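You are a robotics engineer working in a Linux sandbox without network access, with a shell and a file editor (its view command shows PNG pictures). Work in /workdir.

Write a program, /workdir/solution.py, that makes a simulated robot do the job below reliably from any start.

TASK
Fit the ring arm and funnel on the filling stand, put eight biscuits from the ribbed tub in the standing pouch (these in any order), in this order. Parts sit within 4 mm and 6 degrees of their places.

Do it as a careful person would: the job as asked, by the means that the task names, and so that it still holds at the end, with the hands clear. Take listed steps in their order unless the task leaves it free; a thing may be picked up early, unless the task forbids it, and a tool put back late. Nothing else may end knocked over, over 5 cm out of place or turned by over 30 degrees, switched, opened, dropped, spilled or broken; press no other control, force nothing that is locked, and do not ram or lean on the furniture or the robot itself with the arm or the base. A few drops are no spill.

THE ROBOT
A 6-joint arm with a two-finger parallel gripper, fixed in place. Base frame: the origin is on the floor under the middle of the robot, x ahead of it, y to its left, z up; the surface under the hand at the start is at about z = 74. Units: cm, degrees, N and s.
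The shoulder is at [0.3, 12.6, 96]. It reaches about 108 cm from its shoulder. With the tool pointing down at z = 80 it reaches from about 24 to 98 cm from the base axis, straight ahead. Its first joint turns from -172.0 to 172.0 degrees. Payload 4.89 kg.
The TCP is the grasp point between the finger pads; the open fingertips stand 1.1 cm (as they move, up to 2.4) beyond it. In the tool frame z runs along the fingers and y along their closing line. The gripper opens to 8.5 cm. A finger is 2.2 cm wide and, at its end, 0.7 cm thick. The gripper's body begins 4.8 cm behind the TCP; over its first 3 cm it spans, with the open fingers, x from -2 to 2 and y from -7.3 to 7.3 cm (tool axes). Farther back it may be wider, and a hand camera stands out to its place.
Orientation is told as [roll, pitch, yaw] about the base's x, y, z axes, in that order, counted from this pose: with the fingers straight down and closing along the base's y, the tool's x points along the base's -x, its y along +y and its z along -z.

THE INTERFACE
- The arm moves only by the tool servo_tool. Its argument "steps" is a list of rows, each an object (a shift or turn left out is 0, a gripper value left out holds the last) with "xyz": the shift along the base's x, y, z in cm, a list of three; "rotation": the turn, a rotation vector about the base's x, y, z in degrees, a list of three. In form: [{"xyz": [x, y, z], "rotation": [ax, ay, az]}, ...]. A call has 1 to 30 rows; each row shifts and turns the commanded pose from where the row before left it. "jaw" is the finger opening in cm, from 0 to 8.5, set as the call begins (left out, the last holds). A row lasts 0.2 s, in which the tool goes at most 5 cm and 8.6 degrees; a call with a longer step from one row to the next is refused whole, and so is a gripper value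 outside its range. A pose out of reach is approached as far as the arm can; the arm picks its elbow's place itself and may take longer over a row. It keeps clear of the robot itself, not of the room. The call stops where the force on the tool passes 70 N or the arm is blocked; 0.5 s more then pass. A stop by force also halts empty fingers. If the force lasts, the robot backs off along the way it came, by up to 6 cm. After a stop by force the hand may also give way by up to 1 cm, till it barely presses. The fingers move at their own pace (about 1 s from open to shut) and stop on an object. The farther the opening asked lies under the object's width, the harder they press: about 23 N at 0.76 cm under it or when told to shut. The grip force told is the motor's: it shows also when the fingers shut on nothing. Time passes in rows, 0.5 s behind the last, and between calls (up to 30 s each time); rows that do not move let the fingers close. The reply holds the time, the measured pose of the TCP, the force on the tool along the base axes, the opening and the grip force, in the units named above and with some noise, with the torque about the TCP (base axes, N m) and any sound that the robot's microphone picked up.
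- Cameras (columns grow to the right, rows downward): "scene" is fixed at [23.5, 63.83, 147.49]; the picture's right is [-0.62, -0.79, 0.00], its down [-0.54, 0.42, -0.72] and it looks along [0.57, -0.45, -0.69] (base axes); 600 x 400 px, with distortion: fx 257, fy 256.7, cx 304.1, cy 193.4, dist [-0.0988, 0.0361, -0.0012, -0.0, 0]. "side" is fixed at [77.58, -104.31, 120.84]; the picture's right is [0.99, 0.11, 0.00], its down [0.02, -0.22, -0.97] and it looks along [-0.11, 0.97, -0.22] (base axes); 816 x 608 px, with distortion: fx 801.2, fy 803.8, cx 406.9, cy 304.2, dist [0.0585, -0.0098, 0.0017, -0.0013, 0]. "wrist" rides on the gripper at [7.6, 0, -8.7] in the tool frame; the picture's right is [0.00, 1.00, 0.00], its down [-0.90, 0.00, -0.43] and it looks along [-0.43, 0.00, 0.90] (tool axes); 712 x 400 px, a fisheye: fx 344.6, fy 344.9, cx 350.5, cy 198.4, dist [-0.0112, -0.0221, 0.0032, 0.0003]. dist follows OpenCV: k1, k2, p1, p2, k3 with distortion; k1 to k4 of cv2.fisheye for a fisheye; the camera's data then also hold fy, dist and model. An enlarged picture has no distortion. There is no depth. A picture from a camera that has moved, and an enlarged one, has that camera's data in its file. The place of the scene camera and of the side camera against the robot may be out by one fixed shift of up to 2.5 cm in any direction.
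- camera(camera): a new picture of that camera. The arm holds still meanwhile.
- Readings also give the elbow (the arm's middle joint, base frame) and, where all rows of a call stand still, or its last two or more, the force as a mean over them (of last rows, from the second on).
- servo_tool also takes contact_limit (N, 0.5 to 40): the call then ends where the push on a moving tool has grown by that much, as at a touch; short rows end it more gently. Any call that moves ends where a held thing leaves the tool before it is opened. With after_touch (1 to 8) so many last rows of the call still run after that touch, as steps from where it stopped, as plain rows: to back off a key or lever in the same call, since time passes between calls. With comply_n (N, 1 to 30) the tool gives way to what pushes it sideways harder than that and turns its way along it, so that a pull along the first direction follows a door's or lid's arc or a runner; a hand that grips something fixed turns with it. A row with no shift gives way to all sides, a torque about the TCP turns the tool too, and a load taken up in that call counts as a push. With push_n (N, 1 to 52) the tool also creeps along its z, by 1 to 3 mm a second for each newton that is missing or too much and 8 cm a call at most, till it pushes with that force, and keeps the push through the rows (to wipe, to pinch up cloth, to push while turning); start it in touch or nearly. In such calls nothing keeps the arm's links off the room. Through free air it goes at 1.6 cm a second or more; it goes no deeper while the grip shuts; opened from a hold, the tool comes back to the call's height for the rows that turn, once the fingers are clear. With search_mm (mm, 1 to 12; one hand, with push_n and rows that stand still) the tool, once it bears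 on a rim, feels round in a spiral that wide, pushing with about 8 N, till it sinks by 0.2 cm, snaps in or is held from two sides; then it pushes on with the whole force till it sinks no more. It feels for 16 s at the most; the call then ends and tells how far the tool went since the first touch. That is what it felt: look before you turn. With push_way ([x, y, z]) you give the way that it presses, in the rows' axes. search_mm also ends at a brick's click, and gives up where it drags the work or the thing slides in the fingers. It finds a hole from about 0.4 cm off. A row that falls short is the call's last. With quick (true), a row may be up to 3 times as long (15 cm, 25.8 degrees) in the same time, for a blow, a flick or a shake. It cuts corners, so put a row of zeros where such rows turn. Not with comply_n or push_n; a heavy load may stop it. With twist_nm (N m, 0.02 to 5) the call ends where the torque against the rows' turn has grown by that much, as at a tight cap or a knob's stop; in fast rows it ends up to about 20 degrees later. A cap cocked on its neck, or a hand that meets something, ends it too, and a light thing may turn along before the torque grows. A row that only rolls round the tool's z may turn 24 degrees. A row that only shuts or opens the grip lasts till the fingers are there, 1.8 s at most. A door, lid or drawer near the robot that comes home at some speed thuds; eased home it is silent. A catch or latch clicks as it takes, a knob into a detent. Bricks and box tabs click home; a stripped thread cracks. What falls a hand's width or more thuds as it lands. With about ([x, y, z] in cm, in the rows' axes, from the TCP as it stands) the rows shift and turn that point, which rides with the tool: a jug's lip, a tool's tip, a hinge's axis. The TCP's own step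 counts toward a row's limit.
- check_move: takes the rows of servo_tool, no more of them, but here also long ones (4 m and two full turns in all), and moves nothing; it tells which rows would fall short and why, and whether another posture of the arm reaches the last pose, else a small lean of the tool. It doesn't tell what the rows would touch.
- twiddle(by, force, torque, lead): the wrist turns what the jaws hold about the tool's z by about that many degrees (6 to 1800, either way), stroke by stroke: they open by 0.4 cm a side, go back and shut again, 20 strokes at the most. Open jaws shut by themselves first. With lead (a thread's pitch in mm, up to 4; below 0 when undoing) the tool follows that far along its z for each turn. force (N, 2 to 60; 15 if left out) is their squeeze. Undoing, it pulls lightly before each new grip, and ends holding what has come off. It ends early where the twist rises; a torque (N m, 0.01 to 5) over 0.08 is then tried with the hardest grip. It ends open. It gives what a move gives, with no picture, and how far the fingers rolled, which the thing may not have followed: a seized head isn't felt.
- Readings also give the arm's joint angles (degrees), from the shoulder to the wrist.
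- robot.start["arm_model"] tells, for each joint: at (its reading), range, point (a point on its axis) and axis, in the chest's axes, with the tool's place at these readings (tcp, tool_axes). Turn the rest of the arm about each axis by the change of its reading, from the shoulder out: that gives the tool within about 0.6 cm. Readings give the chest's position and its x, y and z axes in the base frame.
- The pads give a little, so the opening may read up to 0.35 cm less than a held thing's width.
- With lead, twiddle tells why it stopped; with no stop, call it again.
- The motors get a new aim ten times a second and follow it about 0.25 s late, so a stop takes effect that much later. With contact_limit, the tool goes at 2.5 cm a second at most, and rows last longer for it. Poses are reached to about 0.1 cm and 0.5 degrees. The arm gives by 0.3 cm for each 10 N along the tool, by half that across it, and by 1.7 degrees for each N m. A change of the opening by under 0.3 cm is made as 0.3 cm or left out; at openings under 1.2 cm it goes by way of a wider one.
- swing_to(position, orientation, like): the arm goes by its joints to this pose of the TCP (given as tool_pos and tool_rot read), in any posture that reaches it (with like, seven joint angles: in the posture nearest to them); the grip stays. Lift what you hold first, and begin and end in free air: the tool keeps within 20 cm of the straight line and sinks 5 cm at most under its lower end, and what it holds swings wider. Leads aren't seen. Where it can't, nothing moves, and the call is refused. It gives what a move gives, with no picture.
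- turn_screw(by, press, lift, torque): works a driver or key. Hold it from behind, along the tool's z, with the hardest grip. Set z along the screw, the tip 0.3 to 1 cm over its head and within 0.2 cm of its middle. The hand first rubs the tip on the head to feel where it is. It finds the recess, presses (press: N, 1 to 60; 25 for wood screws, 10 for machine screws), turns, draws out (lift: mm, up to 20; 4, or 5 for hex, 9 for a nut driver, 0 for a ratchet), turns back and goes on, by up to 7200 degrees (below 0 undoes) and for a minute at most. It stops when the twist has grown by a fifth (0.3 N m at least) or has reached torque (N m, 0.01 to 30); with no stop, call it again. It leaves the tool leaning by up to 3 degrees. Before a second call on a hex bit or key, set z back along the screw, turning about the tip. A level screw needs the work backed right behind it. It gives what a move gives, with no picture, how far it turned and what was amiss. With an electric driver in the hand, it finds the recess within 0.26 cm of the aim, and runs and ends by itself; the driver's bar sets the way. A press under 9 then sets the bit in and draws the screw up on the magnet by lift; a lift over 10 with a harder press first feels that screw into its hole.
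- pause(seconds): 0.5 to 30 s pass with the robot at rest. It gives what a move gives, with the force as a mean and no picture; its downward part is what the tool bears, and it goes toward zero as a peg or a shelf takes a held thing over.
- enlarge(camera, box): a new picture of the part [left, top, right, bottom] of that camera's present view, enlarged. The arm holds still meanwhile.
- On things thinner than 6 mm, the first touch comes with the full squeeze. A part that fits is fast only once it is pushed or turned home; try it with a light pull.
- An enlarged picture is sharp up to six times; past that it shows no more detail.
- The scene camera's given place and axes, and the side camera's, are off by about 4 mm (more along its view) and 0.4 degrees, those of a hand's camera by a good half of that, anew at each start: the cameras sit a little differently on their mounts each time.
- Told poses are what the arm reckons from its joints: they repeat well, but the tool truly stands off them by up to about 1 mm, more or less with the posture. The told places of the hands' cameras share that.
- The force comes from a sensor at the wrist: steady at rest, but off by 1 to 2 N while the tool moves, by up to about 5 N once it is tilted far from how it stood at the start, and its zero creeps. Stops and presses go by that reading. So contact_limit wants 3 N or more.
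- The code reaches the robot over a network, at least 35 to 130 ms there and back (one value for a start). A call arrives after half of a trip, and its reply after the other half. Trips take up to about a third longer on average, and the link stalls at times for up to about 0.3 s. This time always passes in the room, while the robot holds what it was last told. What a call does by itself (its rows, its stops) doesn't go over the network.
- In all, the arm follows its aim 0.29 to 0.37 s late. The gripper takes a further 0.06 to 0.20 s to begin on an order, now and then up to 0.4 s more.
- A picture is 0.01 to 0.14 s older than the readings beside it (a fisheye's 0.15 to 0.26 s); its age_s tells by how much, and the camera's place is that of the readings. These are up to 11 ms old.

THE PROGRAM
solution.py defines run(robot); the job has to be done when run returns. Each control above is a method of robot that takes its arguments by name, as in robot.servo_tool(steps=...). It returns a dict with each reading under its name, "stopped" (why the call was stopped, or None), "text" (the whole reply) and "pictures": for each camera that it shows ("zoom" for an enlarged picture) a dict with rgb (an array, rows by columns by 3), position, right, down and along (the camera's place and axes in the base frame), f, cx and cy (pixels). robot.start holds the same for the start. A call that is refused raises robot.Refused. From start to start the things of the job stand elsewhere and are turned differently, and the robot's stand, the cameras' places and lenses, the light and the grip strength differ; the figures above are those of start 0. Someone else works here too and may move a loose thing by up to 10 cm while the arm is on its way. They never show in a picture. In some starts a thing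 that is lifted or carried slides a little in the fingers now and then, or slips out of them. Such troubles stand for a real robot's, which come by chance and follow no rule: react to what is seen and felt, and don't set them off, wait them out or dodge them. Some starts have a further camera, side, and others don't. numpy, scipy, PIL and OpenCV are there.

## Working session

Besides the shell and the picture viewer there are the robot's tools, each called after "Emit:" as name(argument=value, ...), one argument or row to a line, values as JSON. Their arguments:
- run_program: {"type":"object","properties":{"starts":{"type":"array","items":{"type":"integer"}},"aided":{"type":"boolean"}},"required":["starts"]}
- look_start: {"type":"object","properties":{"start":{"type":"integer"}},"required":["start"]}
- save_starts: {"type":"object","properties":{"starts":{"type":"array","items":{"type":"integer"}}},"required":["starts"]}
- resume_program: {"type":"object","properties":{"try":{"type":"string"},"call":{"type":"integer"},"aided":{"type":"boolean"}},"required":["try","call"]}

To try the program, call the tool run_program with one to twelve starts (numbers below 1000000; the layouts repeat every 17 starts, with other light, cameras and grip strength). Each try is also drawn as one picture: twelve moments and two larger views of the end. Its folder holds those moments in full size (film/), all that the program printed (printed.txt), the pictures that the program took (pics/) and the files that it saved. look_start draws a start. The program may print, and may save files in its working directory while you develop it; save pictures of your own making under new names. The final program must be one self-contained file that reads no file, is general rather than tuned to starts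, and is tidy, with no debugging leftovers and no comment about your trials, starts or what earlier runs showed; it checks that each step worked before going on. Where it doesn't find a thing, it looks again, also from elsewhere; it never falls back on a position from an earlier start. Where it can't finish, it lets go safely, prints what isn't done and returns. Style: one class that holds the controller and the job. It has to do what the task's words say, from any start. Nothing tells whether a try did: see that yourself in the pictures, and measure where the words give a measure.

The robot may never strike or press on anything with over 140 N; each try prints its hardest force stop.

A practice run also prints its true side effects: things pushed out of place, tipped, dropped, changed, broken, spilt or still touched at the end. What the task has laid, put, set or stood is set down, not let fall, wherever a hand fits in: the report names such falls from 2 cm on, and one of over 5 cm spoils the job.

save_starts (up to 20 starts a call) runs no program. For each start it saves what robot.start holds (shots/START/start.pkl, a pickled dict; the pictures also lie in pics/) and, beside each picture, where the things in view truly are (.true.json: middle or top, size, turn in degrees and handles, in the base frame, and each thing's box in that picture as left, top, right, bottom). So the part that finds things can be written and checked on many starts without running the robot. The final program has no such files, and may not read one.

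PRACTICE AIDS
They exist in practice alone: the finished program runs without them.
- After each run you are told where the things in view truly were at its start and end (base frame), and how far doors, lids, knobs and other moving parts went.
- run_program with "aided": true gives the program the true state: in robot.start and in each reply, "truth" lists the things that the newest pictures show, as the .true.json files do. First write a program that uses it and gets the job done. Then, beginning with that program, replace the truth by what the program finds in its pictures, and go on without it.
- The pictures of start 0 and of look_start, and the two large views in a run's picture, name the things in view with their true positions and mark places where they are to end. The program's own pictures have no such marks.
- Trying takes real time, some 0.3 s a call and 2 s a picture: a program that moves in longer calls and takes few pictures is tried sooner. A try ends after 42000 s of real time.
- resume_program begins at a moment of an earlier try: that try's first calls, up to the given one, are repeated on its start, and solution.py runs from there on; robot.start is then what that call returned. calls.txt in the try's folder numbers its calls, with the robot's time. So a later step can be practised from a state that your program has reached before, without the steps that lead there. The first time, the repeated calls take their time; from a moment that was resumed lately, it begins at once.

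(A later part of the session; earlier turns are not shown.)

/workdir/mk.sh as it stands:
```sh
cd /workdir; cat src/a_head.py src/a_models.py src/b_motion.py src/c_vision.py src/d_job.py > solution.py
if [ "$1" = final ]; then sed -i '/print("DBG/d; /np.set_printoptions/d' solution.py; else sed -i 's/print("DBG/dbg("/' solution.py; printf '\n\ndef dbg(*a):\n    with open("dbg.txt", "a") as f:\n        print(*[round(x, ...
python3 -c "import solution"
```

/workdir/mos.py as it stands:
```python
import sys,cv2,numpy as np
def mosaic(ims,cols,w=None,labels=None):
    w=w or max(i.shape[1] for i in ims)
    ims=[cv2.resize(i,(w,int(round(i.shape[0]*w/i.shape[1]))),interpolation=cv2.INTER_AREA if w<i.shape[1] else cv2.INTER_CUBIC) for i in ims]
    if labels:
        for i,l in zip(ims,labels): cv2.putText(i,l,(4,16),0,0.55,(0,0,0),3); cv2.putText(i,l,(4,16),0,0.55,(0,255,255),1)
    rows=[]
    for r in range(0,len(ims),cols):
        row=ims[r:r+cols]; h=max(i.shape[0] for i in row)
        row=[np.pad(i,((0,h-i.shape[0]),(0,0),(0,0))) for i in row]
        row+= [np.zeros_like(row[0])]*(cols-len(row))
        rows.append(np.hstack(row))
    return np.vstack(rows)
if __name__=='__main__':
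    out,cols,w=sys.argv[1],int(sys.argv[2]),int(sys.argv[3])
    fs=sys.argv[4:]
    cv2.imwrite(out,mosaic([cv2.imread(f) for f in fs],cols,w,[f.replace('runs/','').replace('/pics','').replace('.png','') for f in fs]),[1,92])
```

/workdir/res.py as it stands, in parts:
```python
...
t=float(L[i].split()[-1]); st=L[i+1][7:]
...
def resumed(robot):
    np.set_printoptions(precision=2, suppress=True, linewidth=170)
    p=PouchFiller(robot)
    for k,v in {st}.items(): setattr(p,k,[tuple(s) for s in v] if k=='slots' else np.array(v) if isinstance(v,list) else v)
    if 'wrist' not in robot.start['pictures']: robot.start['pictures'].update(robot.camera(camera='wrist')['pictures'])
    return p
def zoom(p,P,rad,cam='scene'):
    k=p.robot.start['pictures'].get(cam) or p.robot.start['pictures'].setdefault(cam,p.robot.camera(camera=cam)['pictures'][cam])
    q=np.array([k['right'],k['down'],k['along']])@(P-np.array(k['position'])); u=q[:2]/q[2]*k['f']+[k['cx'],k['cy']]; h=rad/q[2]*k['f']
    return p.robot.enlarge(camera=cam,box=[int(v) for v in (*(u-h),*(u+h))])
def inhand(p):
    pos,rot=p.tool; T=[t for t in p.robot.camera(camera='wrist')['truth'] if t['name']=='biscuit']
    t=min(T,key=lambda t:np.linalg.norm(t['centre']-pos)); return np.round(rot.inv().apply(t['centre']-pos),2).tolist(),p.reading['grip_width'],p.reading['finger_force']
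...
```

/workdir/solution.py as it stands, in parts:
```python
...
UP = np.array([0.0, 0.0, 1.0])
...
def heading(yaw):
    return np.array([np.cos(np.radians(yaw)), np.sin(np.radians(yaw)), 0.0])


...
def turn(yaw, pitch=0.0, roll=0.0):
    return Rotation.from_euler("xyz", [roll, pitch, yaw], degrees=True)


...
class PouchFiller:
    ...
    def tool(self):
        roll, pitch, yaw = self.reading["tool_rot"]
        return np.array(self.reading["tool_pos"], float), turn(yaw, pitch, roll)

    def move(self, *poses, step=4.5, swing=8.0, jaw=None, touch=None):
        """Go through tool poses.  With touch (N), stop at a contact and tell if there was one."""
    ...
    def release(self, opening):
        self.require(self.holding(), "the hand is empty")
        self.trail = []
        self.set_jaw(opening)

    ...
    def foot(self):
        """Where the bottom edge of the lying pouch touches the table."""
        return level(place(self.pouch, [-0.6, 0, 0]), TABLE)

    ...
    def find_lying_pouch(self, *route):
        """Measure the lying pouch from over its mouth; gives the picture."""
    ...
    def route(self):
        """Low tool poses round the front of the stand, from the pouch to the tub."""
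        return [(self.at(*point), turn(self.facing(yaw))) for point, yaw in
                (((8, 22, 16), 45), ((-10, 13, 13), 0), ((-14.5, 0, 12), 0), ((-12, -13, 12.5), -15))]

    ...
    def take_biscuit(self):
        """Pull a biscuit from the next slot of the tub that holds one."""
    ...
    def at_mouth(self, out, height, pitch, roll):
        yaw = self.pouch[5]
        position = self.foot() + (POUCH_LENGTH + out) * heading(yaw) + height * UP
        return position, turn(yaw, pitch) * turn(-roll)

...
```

```bash
cd /workdir; for d in runs/061_* runs/047_* runs/046_*; do echo -n "$d: "; grep -v state $d/dbg.txt | awk '/step put biscuit 1 in/{f=1} /step make room for biscuit 2/{f=0} f&&(/lying/||/tub/||/grasp/)' | tr '\n' ';' | sed 's/  */ /g'; echo; done; sed -n 130,156p runs/061_start61/calls.txt | cut -c1-220
```

```text
runs/061_start61:  tub [ 82.97 -3.27 74. 0. 0. -44.8 ] 0.62 (-3.2, 6.1) 0.2; grasp 0.68 16.7; lying [ 0.79 -0.13 2.4 ] [ 2.27 0. 122.02] 0.79 0.61; lying [-2.2 -0.11 2.4 ] [ 0.2 0. 119.2] 0.84 0.61;
runs/061_start62:  tub [ 84.05 5. 74. 0. 0. -60.5 ] 0.6 (-3.2, 6.1) 0.3; grasp 0.67 11.9; lying [ 0.56 -0.23 2.4 ] [ 0.11 0. 129.85] 0.85 0.65; lying [-0.93 -0.28 2.4 ] [ 0.12 0. 130.15] 0.9 0.64;
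runs/061_start63:  tub [ 88.04 -0.89 74. 0. 0. -60.93] 0.65 (-3.2, 6.1) 0.2; grasp 0.68 13.8; lying [ 0.6 -0.18 2.4 ] [ -0.59 0. 122.49] 0.82 0.63; lying [ 0.24 -0.17 2.4 ] [ -0.5 0. 121.59] 0.82 0.67;
runs/061_start64:  tub [ 83.77 -0.79 74. 0. 0. -54.73] 0.71 (-3.2, 6.1) 0.2; grasp 0.63 23.6; lying [ 0.8 -0.28 2.4 ] [ -0.76 0. 122.31] 0.83 0.68; lying [-2.31 -0.27 2.4 ] [ -0.68 0. 119.35] 0.83 0.61;
runs/061_start65:  tub [ 87.48 2.41 74. 0. 0. -60.33] 0.62 (-3.2, 6.1) 0.3; grasp 0.73 17.9; lying [ 0.73 -0.26 2.4 ] [ 0.07 0. 123.85] 0.84 0.62; lying [ 0.19 -0.24 2.4 ] [ -0.05 0. 122.77] 0.84 0.6;
runs/061_start66:  tub [ 79.58 4.17 74. 0. 0. -55.81] 0.61 (-3.2, 6.1) 0.1; grasp 0.73 11.7; lying [ 0.73 -0.33 2.4 ] [ -0.17 0. 122.5 ] 0.8 0.62; lying [-2.43 -0.29 2.4 ] [ 0.11 0. 119.26] 0.76 0.64;
runs/061_start67:  tub [ 77.77 -2.03 74. 0. 0. -54.35] 0.56 (-3.2, 6.1) 0.3; grasp 0.72 17.8; lying [ 0.74 -0.16 2.4 ] [ -2.72 0. 117.94] 0.86 0.65; lying [ 0.46 -0.08 2.4 ] [ -1.76 0. 115.55] 0.85 0.64;
runs/061_start68:  tub [ 79.28 -6.19 74. 0. 0. -84.52] 0.69 (-3.2, 6.1) 0.1; grasp 0.68 31.6; lying [ 0.74 -0.21 2.4 ] [ -0.51 0. 116.48] 0.83 0.62; lying [ 0.18 -0.12 2.4 ] [ -0.68 0. 112.6 ] 0.82 0.62;
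runs/061_start69:  tub [ 87.88 -0.86 74. 0. 0. -28.12] 0.58 (-3.2, 6.1) -0.4; grasp 0.66 23.5; lying [ 0.77 -0.12 2.4 ] [ 1.52 0. 127.25] 0.83 0.64; lying [-0.52 0.07 2.4 ] [ 2. 0. 122.76] 0.84 0.71;
runs/061_start73:  tub [ 72.28 -6.55 74. 0. 0. -48.88] 0.68 (-3.2, 6.1) 0.3; grasp 0.68 14.3; lying [0.73 0. 2.4 ] [ -1.79 0. 118.84] 0.82 0.59; lying [-2.29 -0.05 2.4 ] [ -0.63 0. 115.83] 0.86 0.63;
runs/061_start74:  tub [ 71.9 -9.54 74. 0. 0. -44.37] 0.6 (-3.2, 6.1) 0.3; grasp 0.6 32.0; lying [0.51 0.03 2.4 ] [ -0.09 0. 114.59] 0.78 0.67; lying [-2.6 0.19 2.4 ] [ 0.31 0. 111.22] 0.84 0.66;
runs/061_start75:  tub [ 75.13 -3.6 74. 0. 0. -50.9 ] 0.64 (-3.2, 6.1) 0.2; grasp 0.71 14.4; lying [ 0.81 -0.01 2.4 ] [ 1.55 0. 114.51] 0.82 0.64; lying [0.51 0.01 2.4 ] [ 0.91 0. 113.95] 0.84 0.61;
runs/047_start43:  tub [ 87.51 2.47 74. 0. 0. -47.55] 0.72 0.64 (-3.2, 6.1) 0.2; grasp 0.68 20.4; lying [ 0.74 -0.38 2.4 ] [ -0.69 0. 125.43] 0.82 0.63; lying [ 0.69 -0.35 2.4 ] [ -1.36 0. 125.37] 0.85 0.65; grasp 0.14 20.8; lying [0.48 0.2 2.4 ] [ -0.14 0. 123.57] 0.88 0.58; tub [ 87.57 2.49 74. 0. 0. -47.27] 0.83 0.69 (-3.2, 2.03) -0.8; grasp 0.65 20.0; lying [0.49 0.2 2.4 ] [ 0.12 0. 123.59] 0.81 0.59; lying [0.52 0.23 2.4 ] [ -0.18 0. 123.62] 0.84 0.6; grasp 0.14 21.0; lying [0.39 0.26 2.4 ] [ 1.83 0. 123.63] 0.94 0.47; tub [ 87.53 2.47 74. 0. 0. -47.08] 0.83 0.76 (-3.2, -2.03) 0.2; grasp 0.68 20.9; lying [0.39 0.27 2.4 ] [ 1.36 0. 123.72] 0.83 0.51; lying [0.4 0.27 2.4 ] [ 1.91 0. 123.7 ] 0.87 0.52; grasp 0.14 21.1; lying [ 0.42 -0.25 2.4 ] [ 2.7 0. 124.44] 0.89 0.45; tub [ 87.57 2.49 74. 0. 0. -46.87] 0.73 0.69 (-3.2, -6.1) -0.1; grasp 0.68 21.0; lying [ 0.41 -0.23 2.4 ] [ 3.02 0. 123.83] 0.86 0.52; lying [-0.13 -0.18 2.4 ] [ 1.54 0. 125.51] 0.83 0.51; grasp 0.14 20.9; lying [ 0.39 -0.26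 2.4 ] [ -7.45 0. 124.08] 0.83 0.45; tub [ 87.64 2.35 74. 0. 0. -46.97] 0.71 0.77 (3.2, 6.1) -0.6; grasp 0.65 19.9; lying [ 0.38 -0.26 2.4 ] [ -6.93 0. 123.75] 0.87 0.51; lying [ 0.46 -0.24 2.4 ] [ -5.15 0. 122.7 ] 0.86 0.52; grasp 0.14 20.5; lying [ 0.76 -0.37 2.4 ] [ -9.64 0. 124.76] 0.81 0.61; tub [ 87.69 2.38 74. 0. 0. -46.93] 0.68 0.9 (3.2, 2.03) 0.0; grasp 0.68 20.5; lying [ 0.8 -0.39 2.4 ] [ -9.69 0. 124.82] 0.82 0.58; lying [ 0.82 -0.43 2.4 ] [ -9.32 0. 125.01] 0.78 0.6; grasp 0.14 20.6; lying [ 0.26 -0.09 2.4 ] [ -9.95 0. 121.59] 0.79 0.48; tub [ 87.63 2.37 74. 0. 0. -47.02] 0.67 0.88 (3.2, -2.03) -0.2; grasp 0.68 20.5; lying [ 0.26 -0.14 2.4 ] [ -9.79 0. 121.94] 0.78 0.41; lying [-0.31 -0.03 2.4 ] [-10.08 0. 124.16] 0.77 0.59; grasp 0.14 20.5; lying [ 0.52 -0.45 2.4 ] [ -4.92 0. 125.41] 0.92 0.54; tub [ 87.68 2.4 74. 0. 0. -47.22] 0.75 0.84 (3.2, -6.1) -0.8; grasp 0.65 20.3; lying [ 0.49 -0.32 2.4 ] [ -4.49 0. 123.53] 0.86 0.52; lying [ 0.58 -0.6 2.4 ] [ -5.68 0. 125.82] 0.89 0.49; grasp 0.14 20.6; grasp 0.14 20.6;
runs/047_start44:  tub [ 83.07 -3.31 74. 0. 0. -45.02] 0.74 0.58 (-3.2, 6.1) 0.3; grasp 0.65 20.5; lying [ 0.5 -0.44 2.4 ] [ -0.97 0. 122.62] 0.83 0.65; lying [ 0.47 -0.43 2.4 ] [ -0.85 0. 122.52] 0.83 0.66; grasp 0.16 21.2; lying [0.65 0.08 2.4 ] [ -0.33 0. 121.44] 0.85 0.61; tub [ 83.13 -3.29 74. 0. 0. -44.87] 0.8 0.64 (-3.2, 2.03) -0.7; grasp 0.65 19.0; lying [0.66 0.08 2.4 ] [ -0.62 0. 121.46] 0.83 0.59; lying [0.62 0.13 2.4 ] [ -3.13 0. 121.59] 0.83 0.66; grasp 0.16 20.7; lying [0.68 0.48 2.4 ] [ 0.7 0. 119.6] 0.82 0.58; tub [ 83.15 -3.3 74. 0. 0. -44.74] 0.84 0.72 (-3.2, -2.03) -0.1; grasp 0.68 20.7; lying [0.71 0.5 2.4 ] [ 0.85 0. 119.54] 0.82 0.57; lying [0.68 0.5 2.4 ] [ 0.8 0. 119.34] 0.86 0.61; grasp 0.16 20.5; lying [ 0.66 -0.05 2.4 ] [ -3.04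 0. 120.8 ] 0.86 0.47; tub [ 83.17 -3.25 74. 0. 0. -44.44] 0.75 0.61 (-3.2, -6.1) -0.1; grasp 0.65 20.6; lying [ 0.54 -0.1 2.4 ] [ -0.91 0. 121.17] 0.9 0.49; lying [ 0.6 -0.08 2.4 ] [ -3.69 0. 121.01] 0.82 0.49; grasp 0.16 21.0; lying [0.56 0.07 2.4 ] [ -0.19 0. 119.93] 0.85 0.41; tub [ 83.25 -3.48 74. 0. 0. -44.75] 0.83 0.86 (3.2, 6.1) -0.7; grasp 0.6 19.2; lying [0.68 0.06 2.4 ] [ -4.69 0. 120.39] 0.9 0.55; lying [0.69 0.04 2.4 ] [ -0.25 0. 119.8 ] 0.82 0.42; grasp 0.16 21.3; lying [ 0.41 -0.24 2.4 ] [ 1.08 0. 120.33] 0.9 0.47; tub [ 83.3 -3.43 74. 0. 0. -44.87] 0.72 0.9 (3.2, 2.03) -0.1; grasp 0.65 20.2; lying [ 0.5 -0.22 2.4 ] [ -4.45 0. 120.33] 0.89 0.49; lying [ 0.32 -0.22 2.4 ] [ -3.23 0. 121.17] 0.9 0.47; grasp 0.16 21.3; lying [ 0.63 -0.21 2.4 ] [ 2.77 0. 119.46] 0.97 0.48; tub [ 83.27 -3.45 74. 0. 0. -44.92] 0.71 0.93 (3.2, -2.03) -0.1; grasp 0.68 20.5; lying [ 0.63 -0.29 2.4 ] [ 2.22 0. 119.93] 0.93 0.48; lying [ 0.04 -0.3 2.4 ] [ -2.19 0. 123.72] 0.91 0.53; grasp 0.16 20.8; lying [ 0.46 -0.22 2.4 ] [ -1.77 0. 120.6 ] 0.96 0.55; tub [ 83.33 -3.46 74. 0. 0. -44.96] 0.83 0.83 (3.2, -6.1) -0.7; grasp 0.65 19.9; lying [ 0.49 -0.23 2.4 ] [ -1.92 0. 120.71] 0.92 0.5; lying [-0.05 -0.14 2.4 ] [ -1.17 0. 123.6 ] 0.88 0.4; grasp 0.16 21.7; grasp 0.16 20.9;
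runs/047_start45:  tub [ 84.1 4.98 74. 0. 0. -60.23] 0.74 0.69 (-3.2, 6.1) 0.1; grasp 0.68 33.0; lying [ 0.78 -0.22 2.4 ] [ 0.07 0. 130.24] 0.82 0.65; lying [ 0.8 -0.19 2.4 ] [ -0.71 0. 129.94] 0.82 0.63; grasp 0.15 33.6; lying [0.53 0.03 2.4 ] [ -0.93 0. 127.98] 0.86 0.6; tub [ 84.09 4.94 74. 0. 0. -60.69] 0.85 0.79 (-3.2, 2.03) -0.8; grasp 0.65 32.9; lying [0.53 0.06 2.4 ] [ -1.12 0. 127.99] 0.85 0.57; lying [0.44 0.04 2.4 ] [ 1.64 0. 127.71] 0.86 0.49; grasp 0.15 33.5; lying [ 0.78 -0.06 2.4 ] [ -2.07 0. 130.04] 0.87 0.54; tub [ 84.11 4.95 74. 0. 0. -60.43] 0.82 0.79 (-3.2, -2.03) 0.2; grasp 0.65 32.6; lying [ 0.78 -0.08 2.4 ] [ -1.09 0. 130.06] 0.84 0.57; lying [ 0.78 -0.07 2.4 ] [ -0.66 0. 129.99] 0.85 0.58; grasp 0.15 34.5; lying [ 0.45 -0. 2.4 ] [ 3.26 0. 128.05] 0.92 0.48; tub [ 84.01 4.94 74. 0. 0. -60.71] 0.8 0.76 (-3.2, -6.1) -0.2; grasp 0.65 32.1; lying [0.49 0.01 2.4 ] [ 3.51 0. 128.02] 0.88 0.49; lying [ 0.45 -0.07 2.4 ] [ 2.56 0. 128.39] 0.9 0.51; grasp 0.15 33.6; lying [ 0.79 -0.32 2.4 ] [ -1.28 0. 130.04] 0.9 0.4; tub [ 84.16 4.83 74. 0. 0. -60.39] 0.76 0.81 (3.2, 6.1) -0.8; grasp 0.65 32.9; lying [ 0.88 -0.3 2.4 ] [ -5.45 0. 130.54] 0.87 0.46; lying [ 0.8 -0.23 2.4 ] [ 0.26 0. 129.47] 0.89 0.48; grasp 0.15 33.5; lying [ 0.8 -0.02 2.4 ] [ -5.57 0. 129.07] 0.84 0.5; tub [ 84.18 4.84 74. 0. 0. -60.3 ] 0.69 0.88 (3.2, 2.03) 0.0; grasp 0.65 32.5; lying [ 0.9 -0.05 2.4 ] [ -1.9 0. 128.97] 0.85 0.46; lying [ 0.88 -0.02 2.4 ] [ -6.56 0. 129.12] 0.81 0.51; grasp 0.15 34.1; lying [0.61 0.04 2.4 ] [ -2.53 0. 127.75] 0.9 0.4; tub [ 84.18 4.84 74. 0. 0. -60.36] 0.72 0.92 (3.2, -2.03) -0.1; grasp 0.59 32.9; lying [0.63 0.06 2.4 ] [ -6.03 0. 128.35] 0.86 0.49; lying [0.65 0.08 2.4 ] [ -6.41 0. 128.26] 0.84 0.5; grasp 0.15 34.0; lying [0.72 0.09 2.4 ] [ -7.12 0. 128.03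] 0.87 0.45; tub [ 84.21 4.81 74. 0. 0. -60.68] 0.75 0.81 (3.2, -6.1) -0.8; grasp 0.65 32.3; lying [0.73 0.07 2.4 ] [ -2.61 0. 127.02] 0.87 0.5; lying [0.48 0.06 2.4 ] [ -2.9 0. 127.74] 0.86 0.46; grasp 0.15 33.7; grasp 0.15 34.2;
runs/047_start46:  tub [ 88.15 -0.71 74. 0. 0. -60.14] 0.68 0.61 (-3.2, 6.1) 0.3; grasp 0.51 33.0; lying [ 0.82 -0.08 2.4 ] [ -0.08 0. 122.22] 0.81 0.66; lying [ 0.8 -0.06 2.4 ] [ 0.3 0. 122.11] 0.83 0.63; grasp 0.17 35.4; lying [0.51 0.6 2.4 ] [ 2.53 0. 119.98] 0.84 0.63; tub [ 88.16 -0.74 74. 0. 0. -60.52] 0.82 0.69 (-3.2, 2.03) -0.7; grasp 0.54 32.7; lying [0.56 0.63 2.4 ] [ 2.46 0. 119.89] 0.8 0.63; lying [0.27 0.63 2.4 ] [ 4.39 0. 119.37] 0.85 0.65; grasp 0.17 35.7; lying [0.6 0.47 2.4 ] [ 6.26 0. 119.33] 0.82 0.61; tub [ 88.14 -0.72 74. 0. 0. -60.35] 0.82 0.72 (-3.2, -2.03) 0.3; grasp 0.61 34.7; lying [0.64 0.46 2.4 ] [ 4.38 0. 119.47] 0.83 0.58; lying [0.61 0.49 2.4 ] [ 5.35 0. 119.42] 0.83 0.57; grasp 0.17 35.5; lying [0.74 0.31 2.4 ] [ 6.65 0. 120.92] 0.88 0.52; tub [ 88.18 -0.71 74. 0. 0. -60.27] 0.74 0.62 (-3.2, -6.1) -0.1; grasp 0.48 32.5; lying [0.72 0.32 2.4 ] [ 6.71 0. 121.02] 0.9 0.57; lying [0.72 0.31 2.4 ] [ 7.03 0. 120.86] 0.88 0.52; grasp 0.17 36.1; lying [0.5 0.08 2.4 ] [ 7.25 0. 120.78] 0.89 0.51; tub [ 88.22 -0.98 74. 0. 0. -60.16] 0.81 0.83 (3.2, 6.1) -0.7; grasp 0.51 32.6; lying [0.49 0.07 2.4 ] [ 7.1 0. 120.94] 0.85 0.5; lying [0.54 0.07 2.4 ] [ 7.15 0. 121.17] 0.87 0.53; grasp 0.17 35.8; lying [0.49 0.14 2.4 ] [ 7.5 0. 121.82] 0.9 0.53; tub [ 88.26 -0.94 74. 0. 0. -60.33] 0.69 0.93 (3.2, 2.03) 0.1; grasp 0.54 33.9; lying [0.61 0.15 2.4 ] [ 7.37 0. 121.77] 0.9 0.52; lying [0.57 0.1 2.4 ] [ 7.66 0. 122.12] 0.88 0.51; grasp 0.17 35.9; lying [0.63 0.22 2.4 ] [ 4.54 0. 120.64] 0.93 0.59; tub [ 88.23 -0.94 74. 0. 0. -60.41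] 0.73 0.92 (3.2, -2.03) -0.1; grasp 0.48 33.1; lying [0.63 0.18 2.4 ] [ 4.19 0. 120.99] 0.91 0.52; lying [0.62 0.21 2.4 ] [ 3.86 0. 120.84] 0.92 0.57; grasp 0.17 35.6; lying [0.7 0.06 2.4 ] [ 7.2 0. 122.38] 0.84 0.55; tub [ 88.29 -0.93 74. 0. 0. -60.48] 0.78 0.83 (3.2, -6.1) -0.8; grasp 0.54 33.2; lying [0.76 0.07 2.4 ] [ 8. 0. 122.] 0.82 0.54; lying [0.71 0.03 2.4 ] [ 7.99 0. 122.88] 0.87 0.48; grasp 0.17 35.9; grasp 0.17 35.7;
runs/047_start50: 
runs/047_start51:  tub [ 79.25 -6.02 74. 0. 0. -84.36] 0.67 0.64 (-3.2, 6.1) 0.2; grasp 0.56 36.0; lying [0.59 0.28 2.4 ] [ -2.65 0. 114.25] 0.81 0.6; lying [0.51 0.26 2.4 ] [ -0.81 0. 114.3 ] 0.82 0.62; grasp 0.15 37.3; lying [0.13 0.51 2.4 ] [ 0.24 0. 114.67] 0.83 0.58; tub [ 79.25 -6.05 74. 0. 0. -84.29] 0.81 0.76 (-3.2, 2.03) -0.4; grasp 0.53 35.7; lying [0.11 0.56 2.4 ] [ -2.35 0. 114.88] 0.87 0.51; lying [0.1 0.52 2.4 ] [ -2.44 0. 114.98] 0.83 0.5; grasp 0.15 37.7; lying [0.79 0.69 2.4 ] [ 4.83 0. 113.74] 0.81 0.43; tub [ 79.23 -6.03 74. 0. 0. -84.06] 0.8 0.74 (-3.2, -2.03) 0.3; grasp 0.53 35.0; lying [0.82 0.65 2.4 ] [ 4.51 0. 113.88] 0.85 0.53; lying [0.84 0.71 2.4 ] [ 5.38 0. 113.66] 0.86 0.5; grasp 0.15 38.6; lying [0.31 0.24 2.4 ] [ 4.05 0. 114.83] 0.9 0.47; tub [ 79.27 -6.01 74. 0. 0. -84.09] 0.73 0.64 (-3.2, -6.1) -0.2; grasp 0.56 35.7; lying [0.35 0.22 2.4 ] [ 4.57 0. 114.75] 0.87 0.52; lying [-0.44 0.23 2.4 ] [ -1.28 0. 116.48] 0.86 0.47; grasp 0.15 37.7; lying [0.51 0.17 2.4 ] [ -7.01 0. 113.6 ] 0.86 0.6; tub [ 79.27 -6.26 74. 0. 0. -84.18] 0.78 0.83 (3.2, 6.1) -0.8; grasp 0.56 35.6; lying [0.5 0.14 2.4 ] [ -7.58 0. 113.93] 0.85 0.54; lying [0. 0.08 2.4 ] [ -6.73 0. 115.08] 0.89 0.49; grasp 0.15 37.7; lying [ 0.68 -0.07 2.4 ] [ -6.5 0. 113.95] 0.88 0.63; tub [ 79.31 -6.27 74. 0. 0. -84.28] 0.7 0.89 (3.2, 2.03)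 -0.1; grasp 0.47 35.0; lying [ 0.66 -0.11 2.4 ] [ -5.64 0. 114.01] 0.93 0.54; lying [ 0.65 -0.07 2.4 ] [ -0.94 0. 115.08] 0.97 0.65; grasp 0.15 37.6; lying [0.8 0.17 2.4 ] [ 1.31 0. 115.57] 0.91 0.61; tub [ 79.27 -6.27 74. 0. 0. -84.31] 0.74 0.9 (3.2, -2.03) -0.1; grasp 0.53 35.6; lying [0.84 0.15 2.4 ] [ -0.23 0. 115.84] 0.9 0.6; lying [0.81 0.27 2.4 ] [ 1.38 0. 115.3 ] 0.92 0.65; grasp 0.15 38.2; lying [0.69 0.08 2.4 ] [ 5.07 0. 115.64] 0.88 0.64; tub [ 79.33 -6.24 74. 0. 0. -84.22] 0.78 0.83 (3.2, -6.1) -0.8; grasp 0.56 35.3; lying [0.71 0.05 2.4 ] [ 6. 0. 115.51] 0.9 0.62; lying [0.77 0.03 2.4 ] [ 6.67 0. 115.56] 0.86 0.55; grasp 0.15 37.7; grasp 0.15 37.8;
runs/047_start55:  tub [ 86.13 -5.38 74. 0. 0. -33.13] 0.64 0.53 (-3.2, 6.1) -0.8; grasp 0.59 36.2; lying [ 1. -0.05 2.4 ] [ 0.9 0. 113.67] 0.8 0.61; lying [0.8 0.93 2.4 ] [ 0.92 0. 106.79] 0.83 0.66; grasp 0.15 37.0; lying [0.49 1.16 2.4 ] [ 1.68 0. 111.21] 0.78 0.57; tub [ 86.2 -5.31 74. 0. 0. -32.78] 0.8 0.64 (-3.2, 2.03) -0.7; grasp 0.59 36.2; lying [0.51 1.14 2.4 ] [ 1.96 0. 111.18] 0.77 0.58; lying [0.5 1.17 2.4 ] [ 2.09 0. 111.18] 0.78 0.54; grasp 0.15 37.5; lying [0.57 0.61 2.4 ] [ 1.01 0. 110.96] 0.77 0.52; tub [ 86.13 -5.31 74. 0. 0. -32.68] 0.8 0.71 (-3.2, -2.03) -0.3; grasp 0.65 37.0; lying [0.64 0.58 2.4 ] [ 0.81 0. 111.16] 0.8 0.5; lying [0.55 0.19 2.4 ] [ 0.7 0. 112.29] 0.84 0.47; grasp 0.15 37.5; lying [ 0.59 -0.03 2.4 ] [ -3.8 0. 113.31] 0.81 0.5; tub [ 86.24 -5.21 74. 0. 0. -31.85] 0.76 0.62 (-3.2, -6.1) -0.5; grasp 0.56 36.0; lying [0.69 0.02 2.4 ] [ -4.16 0. 113.2 ] 0.83 0.41; lying [0.43 0.08 2.4 ] [ -0.71 0. 113.66] 0.84 0.51; grasp 0.15 37.9; lying [0.75 0.28 2.4 ] [ 3.42 0. 112.39] 0.83 0.47; tub [ 86.32 -5.45 74. 0. 0. -32.5 ] 0.72 0.84 (3.2, 6.1) -0.5; grasp 0.56 36.0; lying [0.69 0.31 2.4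 ] [ 4.19 0. 111.99] 0.84 0.54; lying [0.72 0.31 2.4 ] [ 3.95 0. 112.12] 0.82 0.5; grasp 0.15 37.7; lying [0.39 0.33 2.4 ] [ 7.3 0. 114.98] 0.86 0.51; tub [ 86.36 -5.41 74. 0. 0. -32.63] 0.68 0.92 (3.2, 2.03) -0.8; grasp 0.59 36.5; lying [0.43 0.31 2.4 ] [ 7.19 0. 114.76] 0.85 0.52; lying [0.57 0.31 2.4 ] [ 7.87 0. 114.77] 0.81 0.46; grasp 0.15 38.2; lying [0.47 0.28 2.4 ] [ 13.14 0. 114.48] 0.75 0.48; tub [ 86.38 -5.47 74. 0. 0. -32.67] 0.7 0.92 (3.2, -2.03) -0.9; grasp 0.59 36.4; lying [0.54 0.29 2.4 ] [ 13.17 0. 114.3 ] 0.77 0.49; lying [0.35 0.44 2.4 ] [ 13.27 0. 113.15] 0.76 0.51; grasp 0.15 38.1; lying [0.7 0.26 2.4 ] [ 7.45 0. 114.63] 0.87 0.61; tub [ 86.4 -5.38 74. 0. 0. -32.53] 0.7 0.81 (3.2, -6.1) -0.6; grasp 0.59 35.9; lying [0.7 0.27 2.4 ] [ 7.73 0. 114.39] 0.86 0.54; lying [0.71 0.28 2.4 ] [ 6.62 0. 114.77] 0.9 0.57; grasp 0.15 37.6; grasp 0.15 37.7;
runs/047_start56: 
runs/047_start57: 
runs/047_start58: 
runs/047_start59:  tub [ 86.03 -2.68 74. 0. 0. -56.08] 0.69 0.6 (-3.2, 6.1) 0.2; grasp 0.65 26.9; lying [ 0.69 -0.28 2.4 ] [ -0.43 0. 124.9 ] 0.82 0.62; lying [ 0.71 -0.27 2.4 ] [ -0.54 0. 124.92] 0.83 0.62; grasp 0.15 27.8; lying [0.58 0.18 2.4 ] [ 1.74 0. 124.1 ] 0.8 0.6; tub [ 86.09 -2.76 74. 0. 0. -56.26] 0.81 0.78 (-3.2, 2.03) -0.8; grasp 0.65 27.0; lying [0.59 0.19 2.4 ] [ 1.52 0. 124.08] 0.82 0.57; lying [0.64 0.28 2.4 ] [ 0.68 0. 123.9 ] 0.86 0.58; grasp 0.15 27.0; lying [0.6 0.3 2.4] [ 4.46 0. 123.19] 0.88 0.57; tub [ 86.05 -2.75 74. 0. 0. -55.91] 0.79 0.81 (-3.2, -2.03) 0.3; grasp 0.68 27.5; lying [0.65 0.31 2.4 ] [ 4.2 0. 123.3] 0.87 0.5; lying [0.71 0.33 2.4 ] [ 3.64 0. 123.24] 0.89 0.52; grasp 0.15 27.7; lying [ 0.47 -0.02 2.4 ] [ 4.3 0. 124.96] 0.9 0.5; tub [ 86.11 -2.73 74. 0. 0. -56.02] 0.76 0.69 (-3.2, -6.1) -0.1; grasp 0.65 27.5; lying [0.5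 0.04 2.4 ] [ 5.41 0. 124.45] 0.87 0.57; lying [ 0.52 -0.05 2.4 ] [ 6.39 0. 124.49] 0.85 0.6; grasp 0.15 27.8; lying [0.55 0.14 2.4 ] [ 4.36 0. 123.44] 0.92 0.5; tub [ 86.13 -2.84 74. 0. 0. -56.16] 0.71 0.87 (3.2, 6.1) -0.7; grasp 0.61 26.9; lying [0.54 0.07 2.4 ] [ 4.93 0. 124.32] 0.9 0.47; lying [0.38 0.11 2.4 ] [ 2.04 0. 123.81] 0.9 0.38; grasp 0.15 28.3; lying [ 0.74 -0.31 2.4 ] [ 1.45 0. 125.25] 0.9 0.59; tub [ 86.17 -2.85 74. 0. 0. -56.16] 0.66 0.92 (3.2, 2.03) 0.0; grasp 0.65 26.8; lying [ 0.75 -0.3 2.4 ] [ 1.4 0. 125.12] 0.94 0.57; lying [ 0.76 -0.28 2.4 ] [ 1.36 0. 125.17] 0.93 0.54; grasp 0.15 27.8; lying [0.63 0.07 2.4 ] [ 3.32 0. 124.87] 0.93 0.59; tub [ 86.14 -2.88 74. 0. 0. -56.15] 0.68 0.95 (3.2, -2.03) 0.0; grasp 0.61 26.8; lying [0.67 0.03 2.4 ] [ 4.67 0. 124.75] 0.92 0.63; lying [0.71 0.06 2.4 ] [ 4.9 0. 124.75] 0.94 0.53; grasp 0.15 27.4; lying [0.64 0.1 2.4 ] [ 3.4 0. 125.16] 0.92 0.64; tub [ 86.2 -2.83 74. 0. 0. -56.16] 0.72 0.81 (3.2, -6.1) -0.8; grasp 0.65 26.8; lying [0.63 0.12 2.4 ] [ 3.82 0. 124.93] 0.88 0.58; lying [0.75 0.01 2.4 ] [ 6.71 0. 124.95] 0.94 0.51; grasp 0.15 27.8; grasp 0.15 27.4;
runs/047_start60:  tub [ 87.57 2.43 74. 0. 0. -47. ] 0.71 0.57 (-3.2, 6.1) -0.5; grasp 0.59 25.9; lying [ 0.67 -0.04 2.4 ] [ 0.54 0. 123.92] 0.81 0.62; lying [ 0.25 -0.02 2.4 ] [ 2.6 0. 119.92] 0.83 0.63; grasp 0.17 27.3; lying [0.62 0.11 2.4 ] [ -0.93 0. 122.84] 0.86 0.51; tub [ 87.6 2.43 74. 0. 0. -47.22] 0.81 0.81 (-3.2, 2.03) -0.7; grasp 0.59 26.0; lying [0.66 0.09 2.4 ] [ 0.75 0. 122.76] 0.81 0.55; lying [0.7 0.08 2.4 ] [ 1.19 0. 122.89] 0.79 0.61; grasp 0.17 26.9; lying [0.43 0.09 2.4 ] [ 5.08 0. 123.69] 0.9 0.47; tub [ 87.62 2.44 74. 0. 0. -46.76] 0.82 0.78 (-3.2, -2.03) 0.2; grasp 0.64 26.5; lying [0.43 0.16 2.4 ] [ 5.2 0. 123.45] 0.88 0.51; lying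 [0.43 0.11 2.4 ] [ 5.6 0. 123.43] 0.83 0.49; grasp 0.17 26.8; lying [0.63 0.1 2.4 ] [ 6.64 0. 122.14] 0.85 0.51; tub [ 87.58 2.45 74. 0. 0. -46.79] 0.77 0.75 (-3.2, -6.1) -0.1; grasp 0.59 25.5; lying [0.66 0.06 2.4 ] [ 6.81 0. 122.3 ] 0.85 0.57; lying [0.65 0. 2.4 ] [ 6.92 0. 122.47] 0.88 0.55; grasp 0.17 26.7; lying [0.55 0.02 2.4 ] [ 7.56 0. 123.92] 0.9 0.45; tub [ 87.73 2.25 74. 0. 0. -46.67] 0.75 0.86 (3.2, 6.1) -0.7; grasp 0.56 24.5; lying [0.54 0.08 2.4 ] [ 7.6 0. 123.34] 0.9 0.52; lying [0.6 0.04 2.4 ] [ 7.82 0. 123.63] 0.88 0.51; grasp 0.17 27.1; lying [ 0.53 -0.01 2.4 ] [ 7.45 0. 123.92] 0.91 0.48; tub [ 87.71 2.29 74. 0. 0. -46.75] 0.7 0.87 (3.2, 2.03) 0.0; grasp 0.59 25.4; lying [0.56 0.06 2.4 ] [ 7.45 0. 123.59] 0.91 0.49; lying [0.59 0.05 2.4 ] [ 7.42 0. 123.88] 0.89 0.54; grasp 0.17 26.7; lying [0.55 0. 2.4 ] [ 7.05 0. 124.7 ] 0.92 0.49; tub [ 87.72 2.3 74. 0. 0. -46.88] 0.7 0.83 (3.2, -2.03) -0.2; grasp 0.64 26.2; lying [ 0.57 -0.1 2.4 ] [ 7.23 0. 124.98] 0.9 0.43; lying [-1.02 -0.1 2.4 ] [ 7.76 0. 128.71] 0.91 0.5; grasp 0.17 26.7; lying [0.69 0.04 2.4 ] [ 10.6 0. 124.17] 0.83 0.4; tub [ 87.72 2.32 74. 0. 0. -46.91] 0.75 0.82 (3.2, -6.1) -0.8; grasp 0.59 25.2; lying [0.75 0.06 2.4 ] [ 10.92 0. 123.6 ] 0.86 0.49; lying [0.1 0.33 2.4 ] [ 9.32 0. 125.21] 0.78 0.45; grasp 0.17 26.4; grasp 0.17 26.4;
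runs/046_start45: 
130 228.4 s servo_tool
131 231.5 s servo_tool
132 232.6 s pause
133 232.7 s enlarge
134 239.4 s servo_tool
135 240.7 s servo_tool
136 242.1 s servo_tool
137 243.2 s pause
138 243.2 s camera
139 244.3 s servo_tool
140 246.3 s servo_tool
141 247.5 s servo_tool
142 249.0 s servo_tool
143 256.4 s servo_tool
144 257.3 s servo_tool
145 258.4 s pause
146 258.4 s enlarge
147 262.4 s servo_tool
148 266.1 s servo_tool
149 267.3 s servo_tool
150 269.1 s servo_tool
151 271.0 s servo_tool
152 272.0 s pause
153 272.1 s enlarge
154 276.1 s servo_tool
155 277.7 s servo_tool
156 281.0 s servo_tool
```

```bash
cd /workdir; grep -n -A32 "def take_biscuit" runs/047_start43/solution.py; grep -n -A28 "def add_biscuit" runs/047_start43/solution.py; grep -n -A6 "def at_mouth" runs/047_start43/solution.py
```

```text
754:    def take_biscuit(self):
755-        """Pull a biscuit from the next slot of the tub that holds one."""
756-        route = self.route()
757-        for _ in SLOTS:
758-            slot = self.slots[0]
759-            self.move(*route, (place(self.tub, [*slot, 12.5]), turn(self.tub[5])), jaw=2.8)
760-            route = ()
761-            picture = self.snap()
762-            pose, score = self.scan(picture, TUB, self.tub, 2, range(-6, 7, 2), 0.3)
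763-            self.tub, agree = self.fit([picture], TUB, pose, [2, 2, 0, 0, 0, 10])
764-            self.require(agree > 0.4, "the tub is no longer where it was seen")
765-            along = self.biscuit_along_slot(picture, slot)
766-            dbg(" tub", self.tub, score, agree, slot, along)
767-            grip, rotation = place(self.tub, [slot[0] + along, slot[1], 5.1]), turn(self.tub[5])
768-            self.move((grip + 3 * UP, rotation), step=2.5)
769-            self.slots.append(self.slots.pop(0))
770-            if not self.move((grip, rotation), step=1, touch=6):
771-                self.set_jaw(0)
772-                dbg(" grasp", self.reading["grip_width"], self.reading["finger_force"])
773-                if 0.3 < self.reading["grip_width"] < 1.1:
774-                    self.trail = [self.tool]
775-                    self.shift(6.7 * UP, step=2)
776-                    return
777-                self.set_jaw(2.8)
778-            self.shift(5 * UP, step=2)
779-        raise RuntimeError("the tub is empty")
780-
781-    def at_mouth(self, out, height, pitch, roll):
782-        yaw = self.pouch[5]
783-        position = self.foot() + (POUCH_LENGTH + out) * heading(yaw) + height * UP
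784-        return position, turn(yaw, pitch) * turn(-roll)
785-
786-    def add_biscuit(self):
786:    def add_biscuit(self):
787-        """The biscuit goes in flat, clear of both lips, and is turned on edge to leave the pads."""
788-        self.take_biscuit()
789-        self.find_lying_pouch(*self.route()[::-1])
790-        self.move(self.at_mouth(7.5, 6.6, 63, 90), step=3)
791-        self.move(self.at_mouth(1, 3.4, 63, 90), self.at_mouth(-0.4, 3.2, 72, 30), step=1.2)
792-        self.release(1.8)
793-        self.move(self.at_mouth(6, 3.4, 72, 30), step=1.2)
794-        self.find_lying_pouch()
795-
796-    # ------------------------------------------------------------------ the job
797-
798-    def attempt(self, name, step):
799-        """Try a step till it works, TRIES times at most; tells whether it did."""
800-        for self.failures in range(TRIES):
801-            try:
802-                dbg(" step", name, self.reading["clock"])
803-                dbg(" state", {k: np.round(getattr(self, k), 3).tolist() for k in ("stand", "bias", "tub", "pouch", "slots", "opening") if getattr(self, k) is not None})
804-                step()
805-                return True
806-            except (RuntimeError, self.robot.Refused) as trouble:
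807-                print(f"{name}: {trouble}")
808-                dbg(" trouble", trouble, self.reading["clock"], self.tool[0], self.reading["grip_width"], self.reading["finger_force"], self.reading.get("heard"), bool(self.snap()))
809-                self.surveys = {}
810-                if "no longer" not in str(trouble) and "caught" not in str(trouble):
811-                    return False
812-                self.withdraw()
813-        return False
814-
781:    def at_mouth(self, out, height, pitch, roll):
782-        yaw = self.pouch[5]
783-        position = self.foot() + (POUCH_LENGTH + out) * heading(yaw) + height * UP
784-        return position, turn(yaw, pitch) * turn(-roll)
785-
786-    def add_biscuit(self):
787-        """The biscuit goes in flat, clear of both lips, and is turned on edge to leave the pads."""
```

```bash
cd /workdir; sh mk.sh; python3 res.py 061_start61 "biscuit 1"; cat >> solution.py <<'EOT'
def tell(p,tag):
    r=zoom(p,p.foot()+15*heading(p.pouch[5])+3*UP,10)
    T=r['truth']; R=turn(-p.pouch[5]); f=p.foot()
    pos=p.tool[0]
    b=min([t for t in T if t['name']=='biscuit'],key=lambda t:np.linalg.norm(t['centre']-pos),default=None)
    q=[t for t in T if 'pouch' in t['name']]
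    print(tag,'tcp',R.apply(pos-f),'bisc',None if b is None else R.apply(b['centre']-f),'pouch',[R.apply(t['centre']-f) for t in q], p.reading['contact_force'])
def run(robot):
    p=resumed(robot)
    p.take_biscuit()
    p.find_lying_pouch(*p.route()[::-1])
    print(inhand(p))
    p.move(p.at_mouth(7.5,6.6,63,90),step=3); tell(p,'near')
    for w in ((4,5,63,90),(2,4,63,90),(1,3.4,63,90),(0.6,3.4,63,90),(0.07,3.33,66,70),(-0.47,3.27,69,50),(-1,3.2,72,30)):
        p.move(p.at_mouth(*w),step=1.2); tell(p,str(w))
    p.release(p.reading['grip_width']+1.2); tell(p,'open')
    p.move(p.at_mouth(6,3.4,72,30),step=1.2); tell(p,'out')
EOT
```

```text
 step put biscuit 1 in 175.6 call 104
```

Emit:
resume_program(
  try="061_start61",
  call=104,
  aided=true,
)

```text
start 61: the program ran to its end; ended at 216 s after 36 calls; force stops 0; side effects: fill pouch was pushed out of place; picture: runs/062_start61/film.png
truly, at the start (base frame, cm): ring arm middle [47.4, 27.9, 76.4], turned -53.0 degrees; wide funnel middle [69.7, 42.9, 78.3], turned 146.0 degrees; biscuit middle [80.8, -9.8, 76.3], turned -55.0 degrees; standing pouch middle [71.4, 16.3, 82.0]; biscuit middle [87.0, -4.6, 76.3], turned -44.0 degrees; biscuit middle [85.2, 2.8, 76.4], turned -43.0 degrees; biscuit middle [79.5, -2.9, 76.4], turned -43.0 degrees; biscuit middle [89.2, -1.3, 76.3], turned -55.0 degrees; biscuit middle [81.7, 0.6, 76.3], turned -54.0 degrees; biscuit middle [76.6, -5.6, 76.3], turned -44.0 degrees; biscuit middle [84.1, -7.4, 76.3], turned -44.0 degrees; ring rest middle [47.3, 27.8, 75.0], turned -53.0 degrees
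truly, at the end (base frame, cm): ring arm middle [73.2, 18.1, 95.2], turned -45.0 degrees; wide funnel middle [71.4, 16.3, 95.2], turned 146.0 degrees; biscuit middle [63.1, 47.5, 74.5], turned -1.0 degrees; standing pouch middle [67.8, 39.9, 76.8]; biscuit middle [87.0, -4.6, 76.3], turned -44.0 degrees; biscuit middle [76.6, -5.6, 76.3], turned -44.0 degrees; biscuit middle [79.5, -2.9, 76.4], turned -43.0 degrees; biscuit middle [89.2, -1.3, 76.3], turned -55.0 degrees; biscuit middle [81.7, 0.6, 76.3], turned -54.0 degrees; biscuit middle [84.1, -7.4, 76.3], turned -44.0 degrees; biscuit middle [80.8, -9.8, 76.3], turned -55.0 degrees; ring rest middle [47.3, 27.8, 75.0], turned -53.0 degrees
truly, parts that move: light switch rocker turns from -7 (shut) to 7 (open) degrees: 7 at the start, 7 to 7 on the way, 7 at the end
([0.09, -0.01, -2.63], 0.68, 16.9)
near tcp [22.94 -0.03  6.59] bisc [20.67 -0.19  5.4 ] pouch [array([ 7.38, -0.03,  2.8 ])] [0.8, -0.9, -1.5]
(4, 5, 63, 90) tcp [19.44 -0.03  4.95] bisc [17.12 -0.18  3.8 ] pouch [array([ 7.38, -0.03,  2.8 ])] [1.5, -1.8, -1.3]
(2, 4, 63, 90) tcp [17.53  0.03  4.03] bisc [15.23 -0.17  2.9 ] pouch [array([ 6.88, -0.07,  2.8 ])] [1.1, -1.7, -0.7]
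(1, 3.4, 63, 90) tcp [16.47  0.01  3.4 ] bisc [14.15 -0.19  2.3 ] pouch [array([ 5.88, -0.14,  2.7 ])] [0.8, -1.6, -1.4]
(0.6, 3.4, 63, 90) tcp [16.14 -0.04  3.41] bisc [13.79 -0.2   2.3 ] pouch [array([ 5.52, -0.15,  2.7 ])] [0.3, -1.5, -1.2]
(0.07, 3.33, 66, 70) tcp [15.55  0.04  3.25] bisc [13.21 -0.18  2.2 ] pouch [array([ 4.97, -0.27,  2.7 ])] [0.9, -1.5, -0.9]
(-0.47, 3.27, 69, 50) tcp [15.06 -0.1   3.36] bisc [12.71 -0.22  2.4 ] pouch [array([ 4.42, -0.39,  2.7 ])] [1.0, -1.8, -1.7]
(-1, 3.2, 72, 30) tcp [14.48  0.09  3.14] bisc [12.01 -0.01  2.3 ] pouch [array([ 4.33, -0.34,  2.8 ])] [0.9, -1.1, -0.9]
open tcp [14.48  0.07  3.17] bisc [11.98  0.12  1.9 ] pouch [array([ 4.33, -0.34,  2.8 ])] [1.0, -0.9, -0.8]
out tcp [21.51  0.04  3.35] bisc [13.27 -0.46  0.5 ] pouch [array([ 4.33, -0.34,  2.8 ])] [1.6, -2.2, -1.1]
```

```bash
cd /workdir; ls runs/062_start61/pics | grep png | tr '\n' ' '; python3 mos.py v/a.jpg 4 450 $(ls runs/062_start61/pics/*zoom.png | tail -11 | head -8)
```

```text
130_zoom.png 131_wrist.png 137_wrist.png 146_zoom.png 147_wrist.png 150_scene.png 151_zoom.png 153_zoom.png 155_zoom.png 157_zoom.png 159_zoom.png 161_zoom.png 163_zoom.png 165_zoom.png 167_zoom.png 170_zoom.png 
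```

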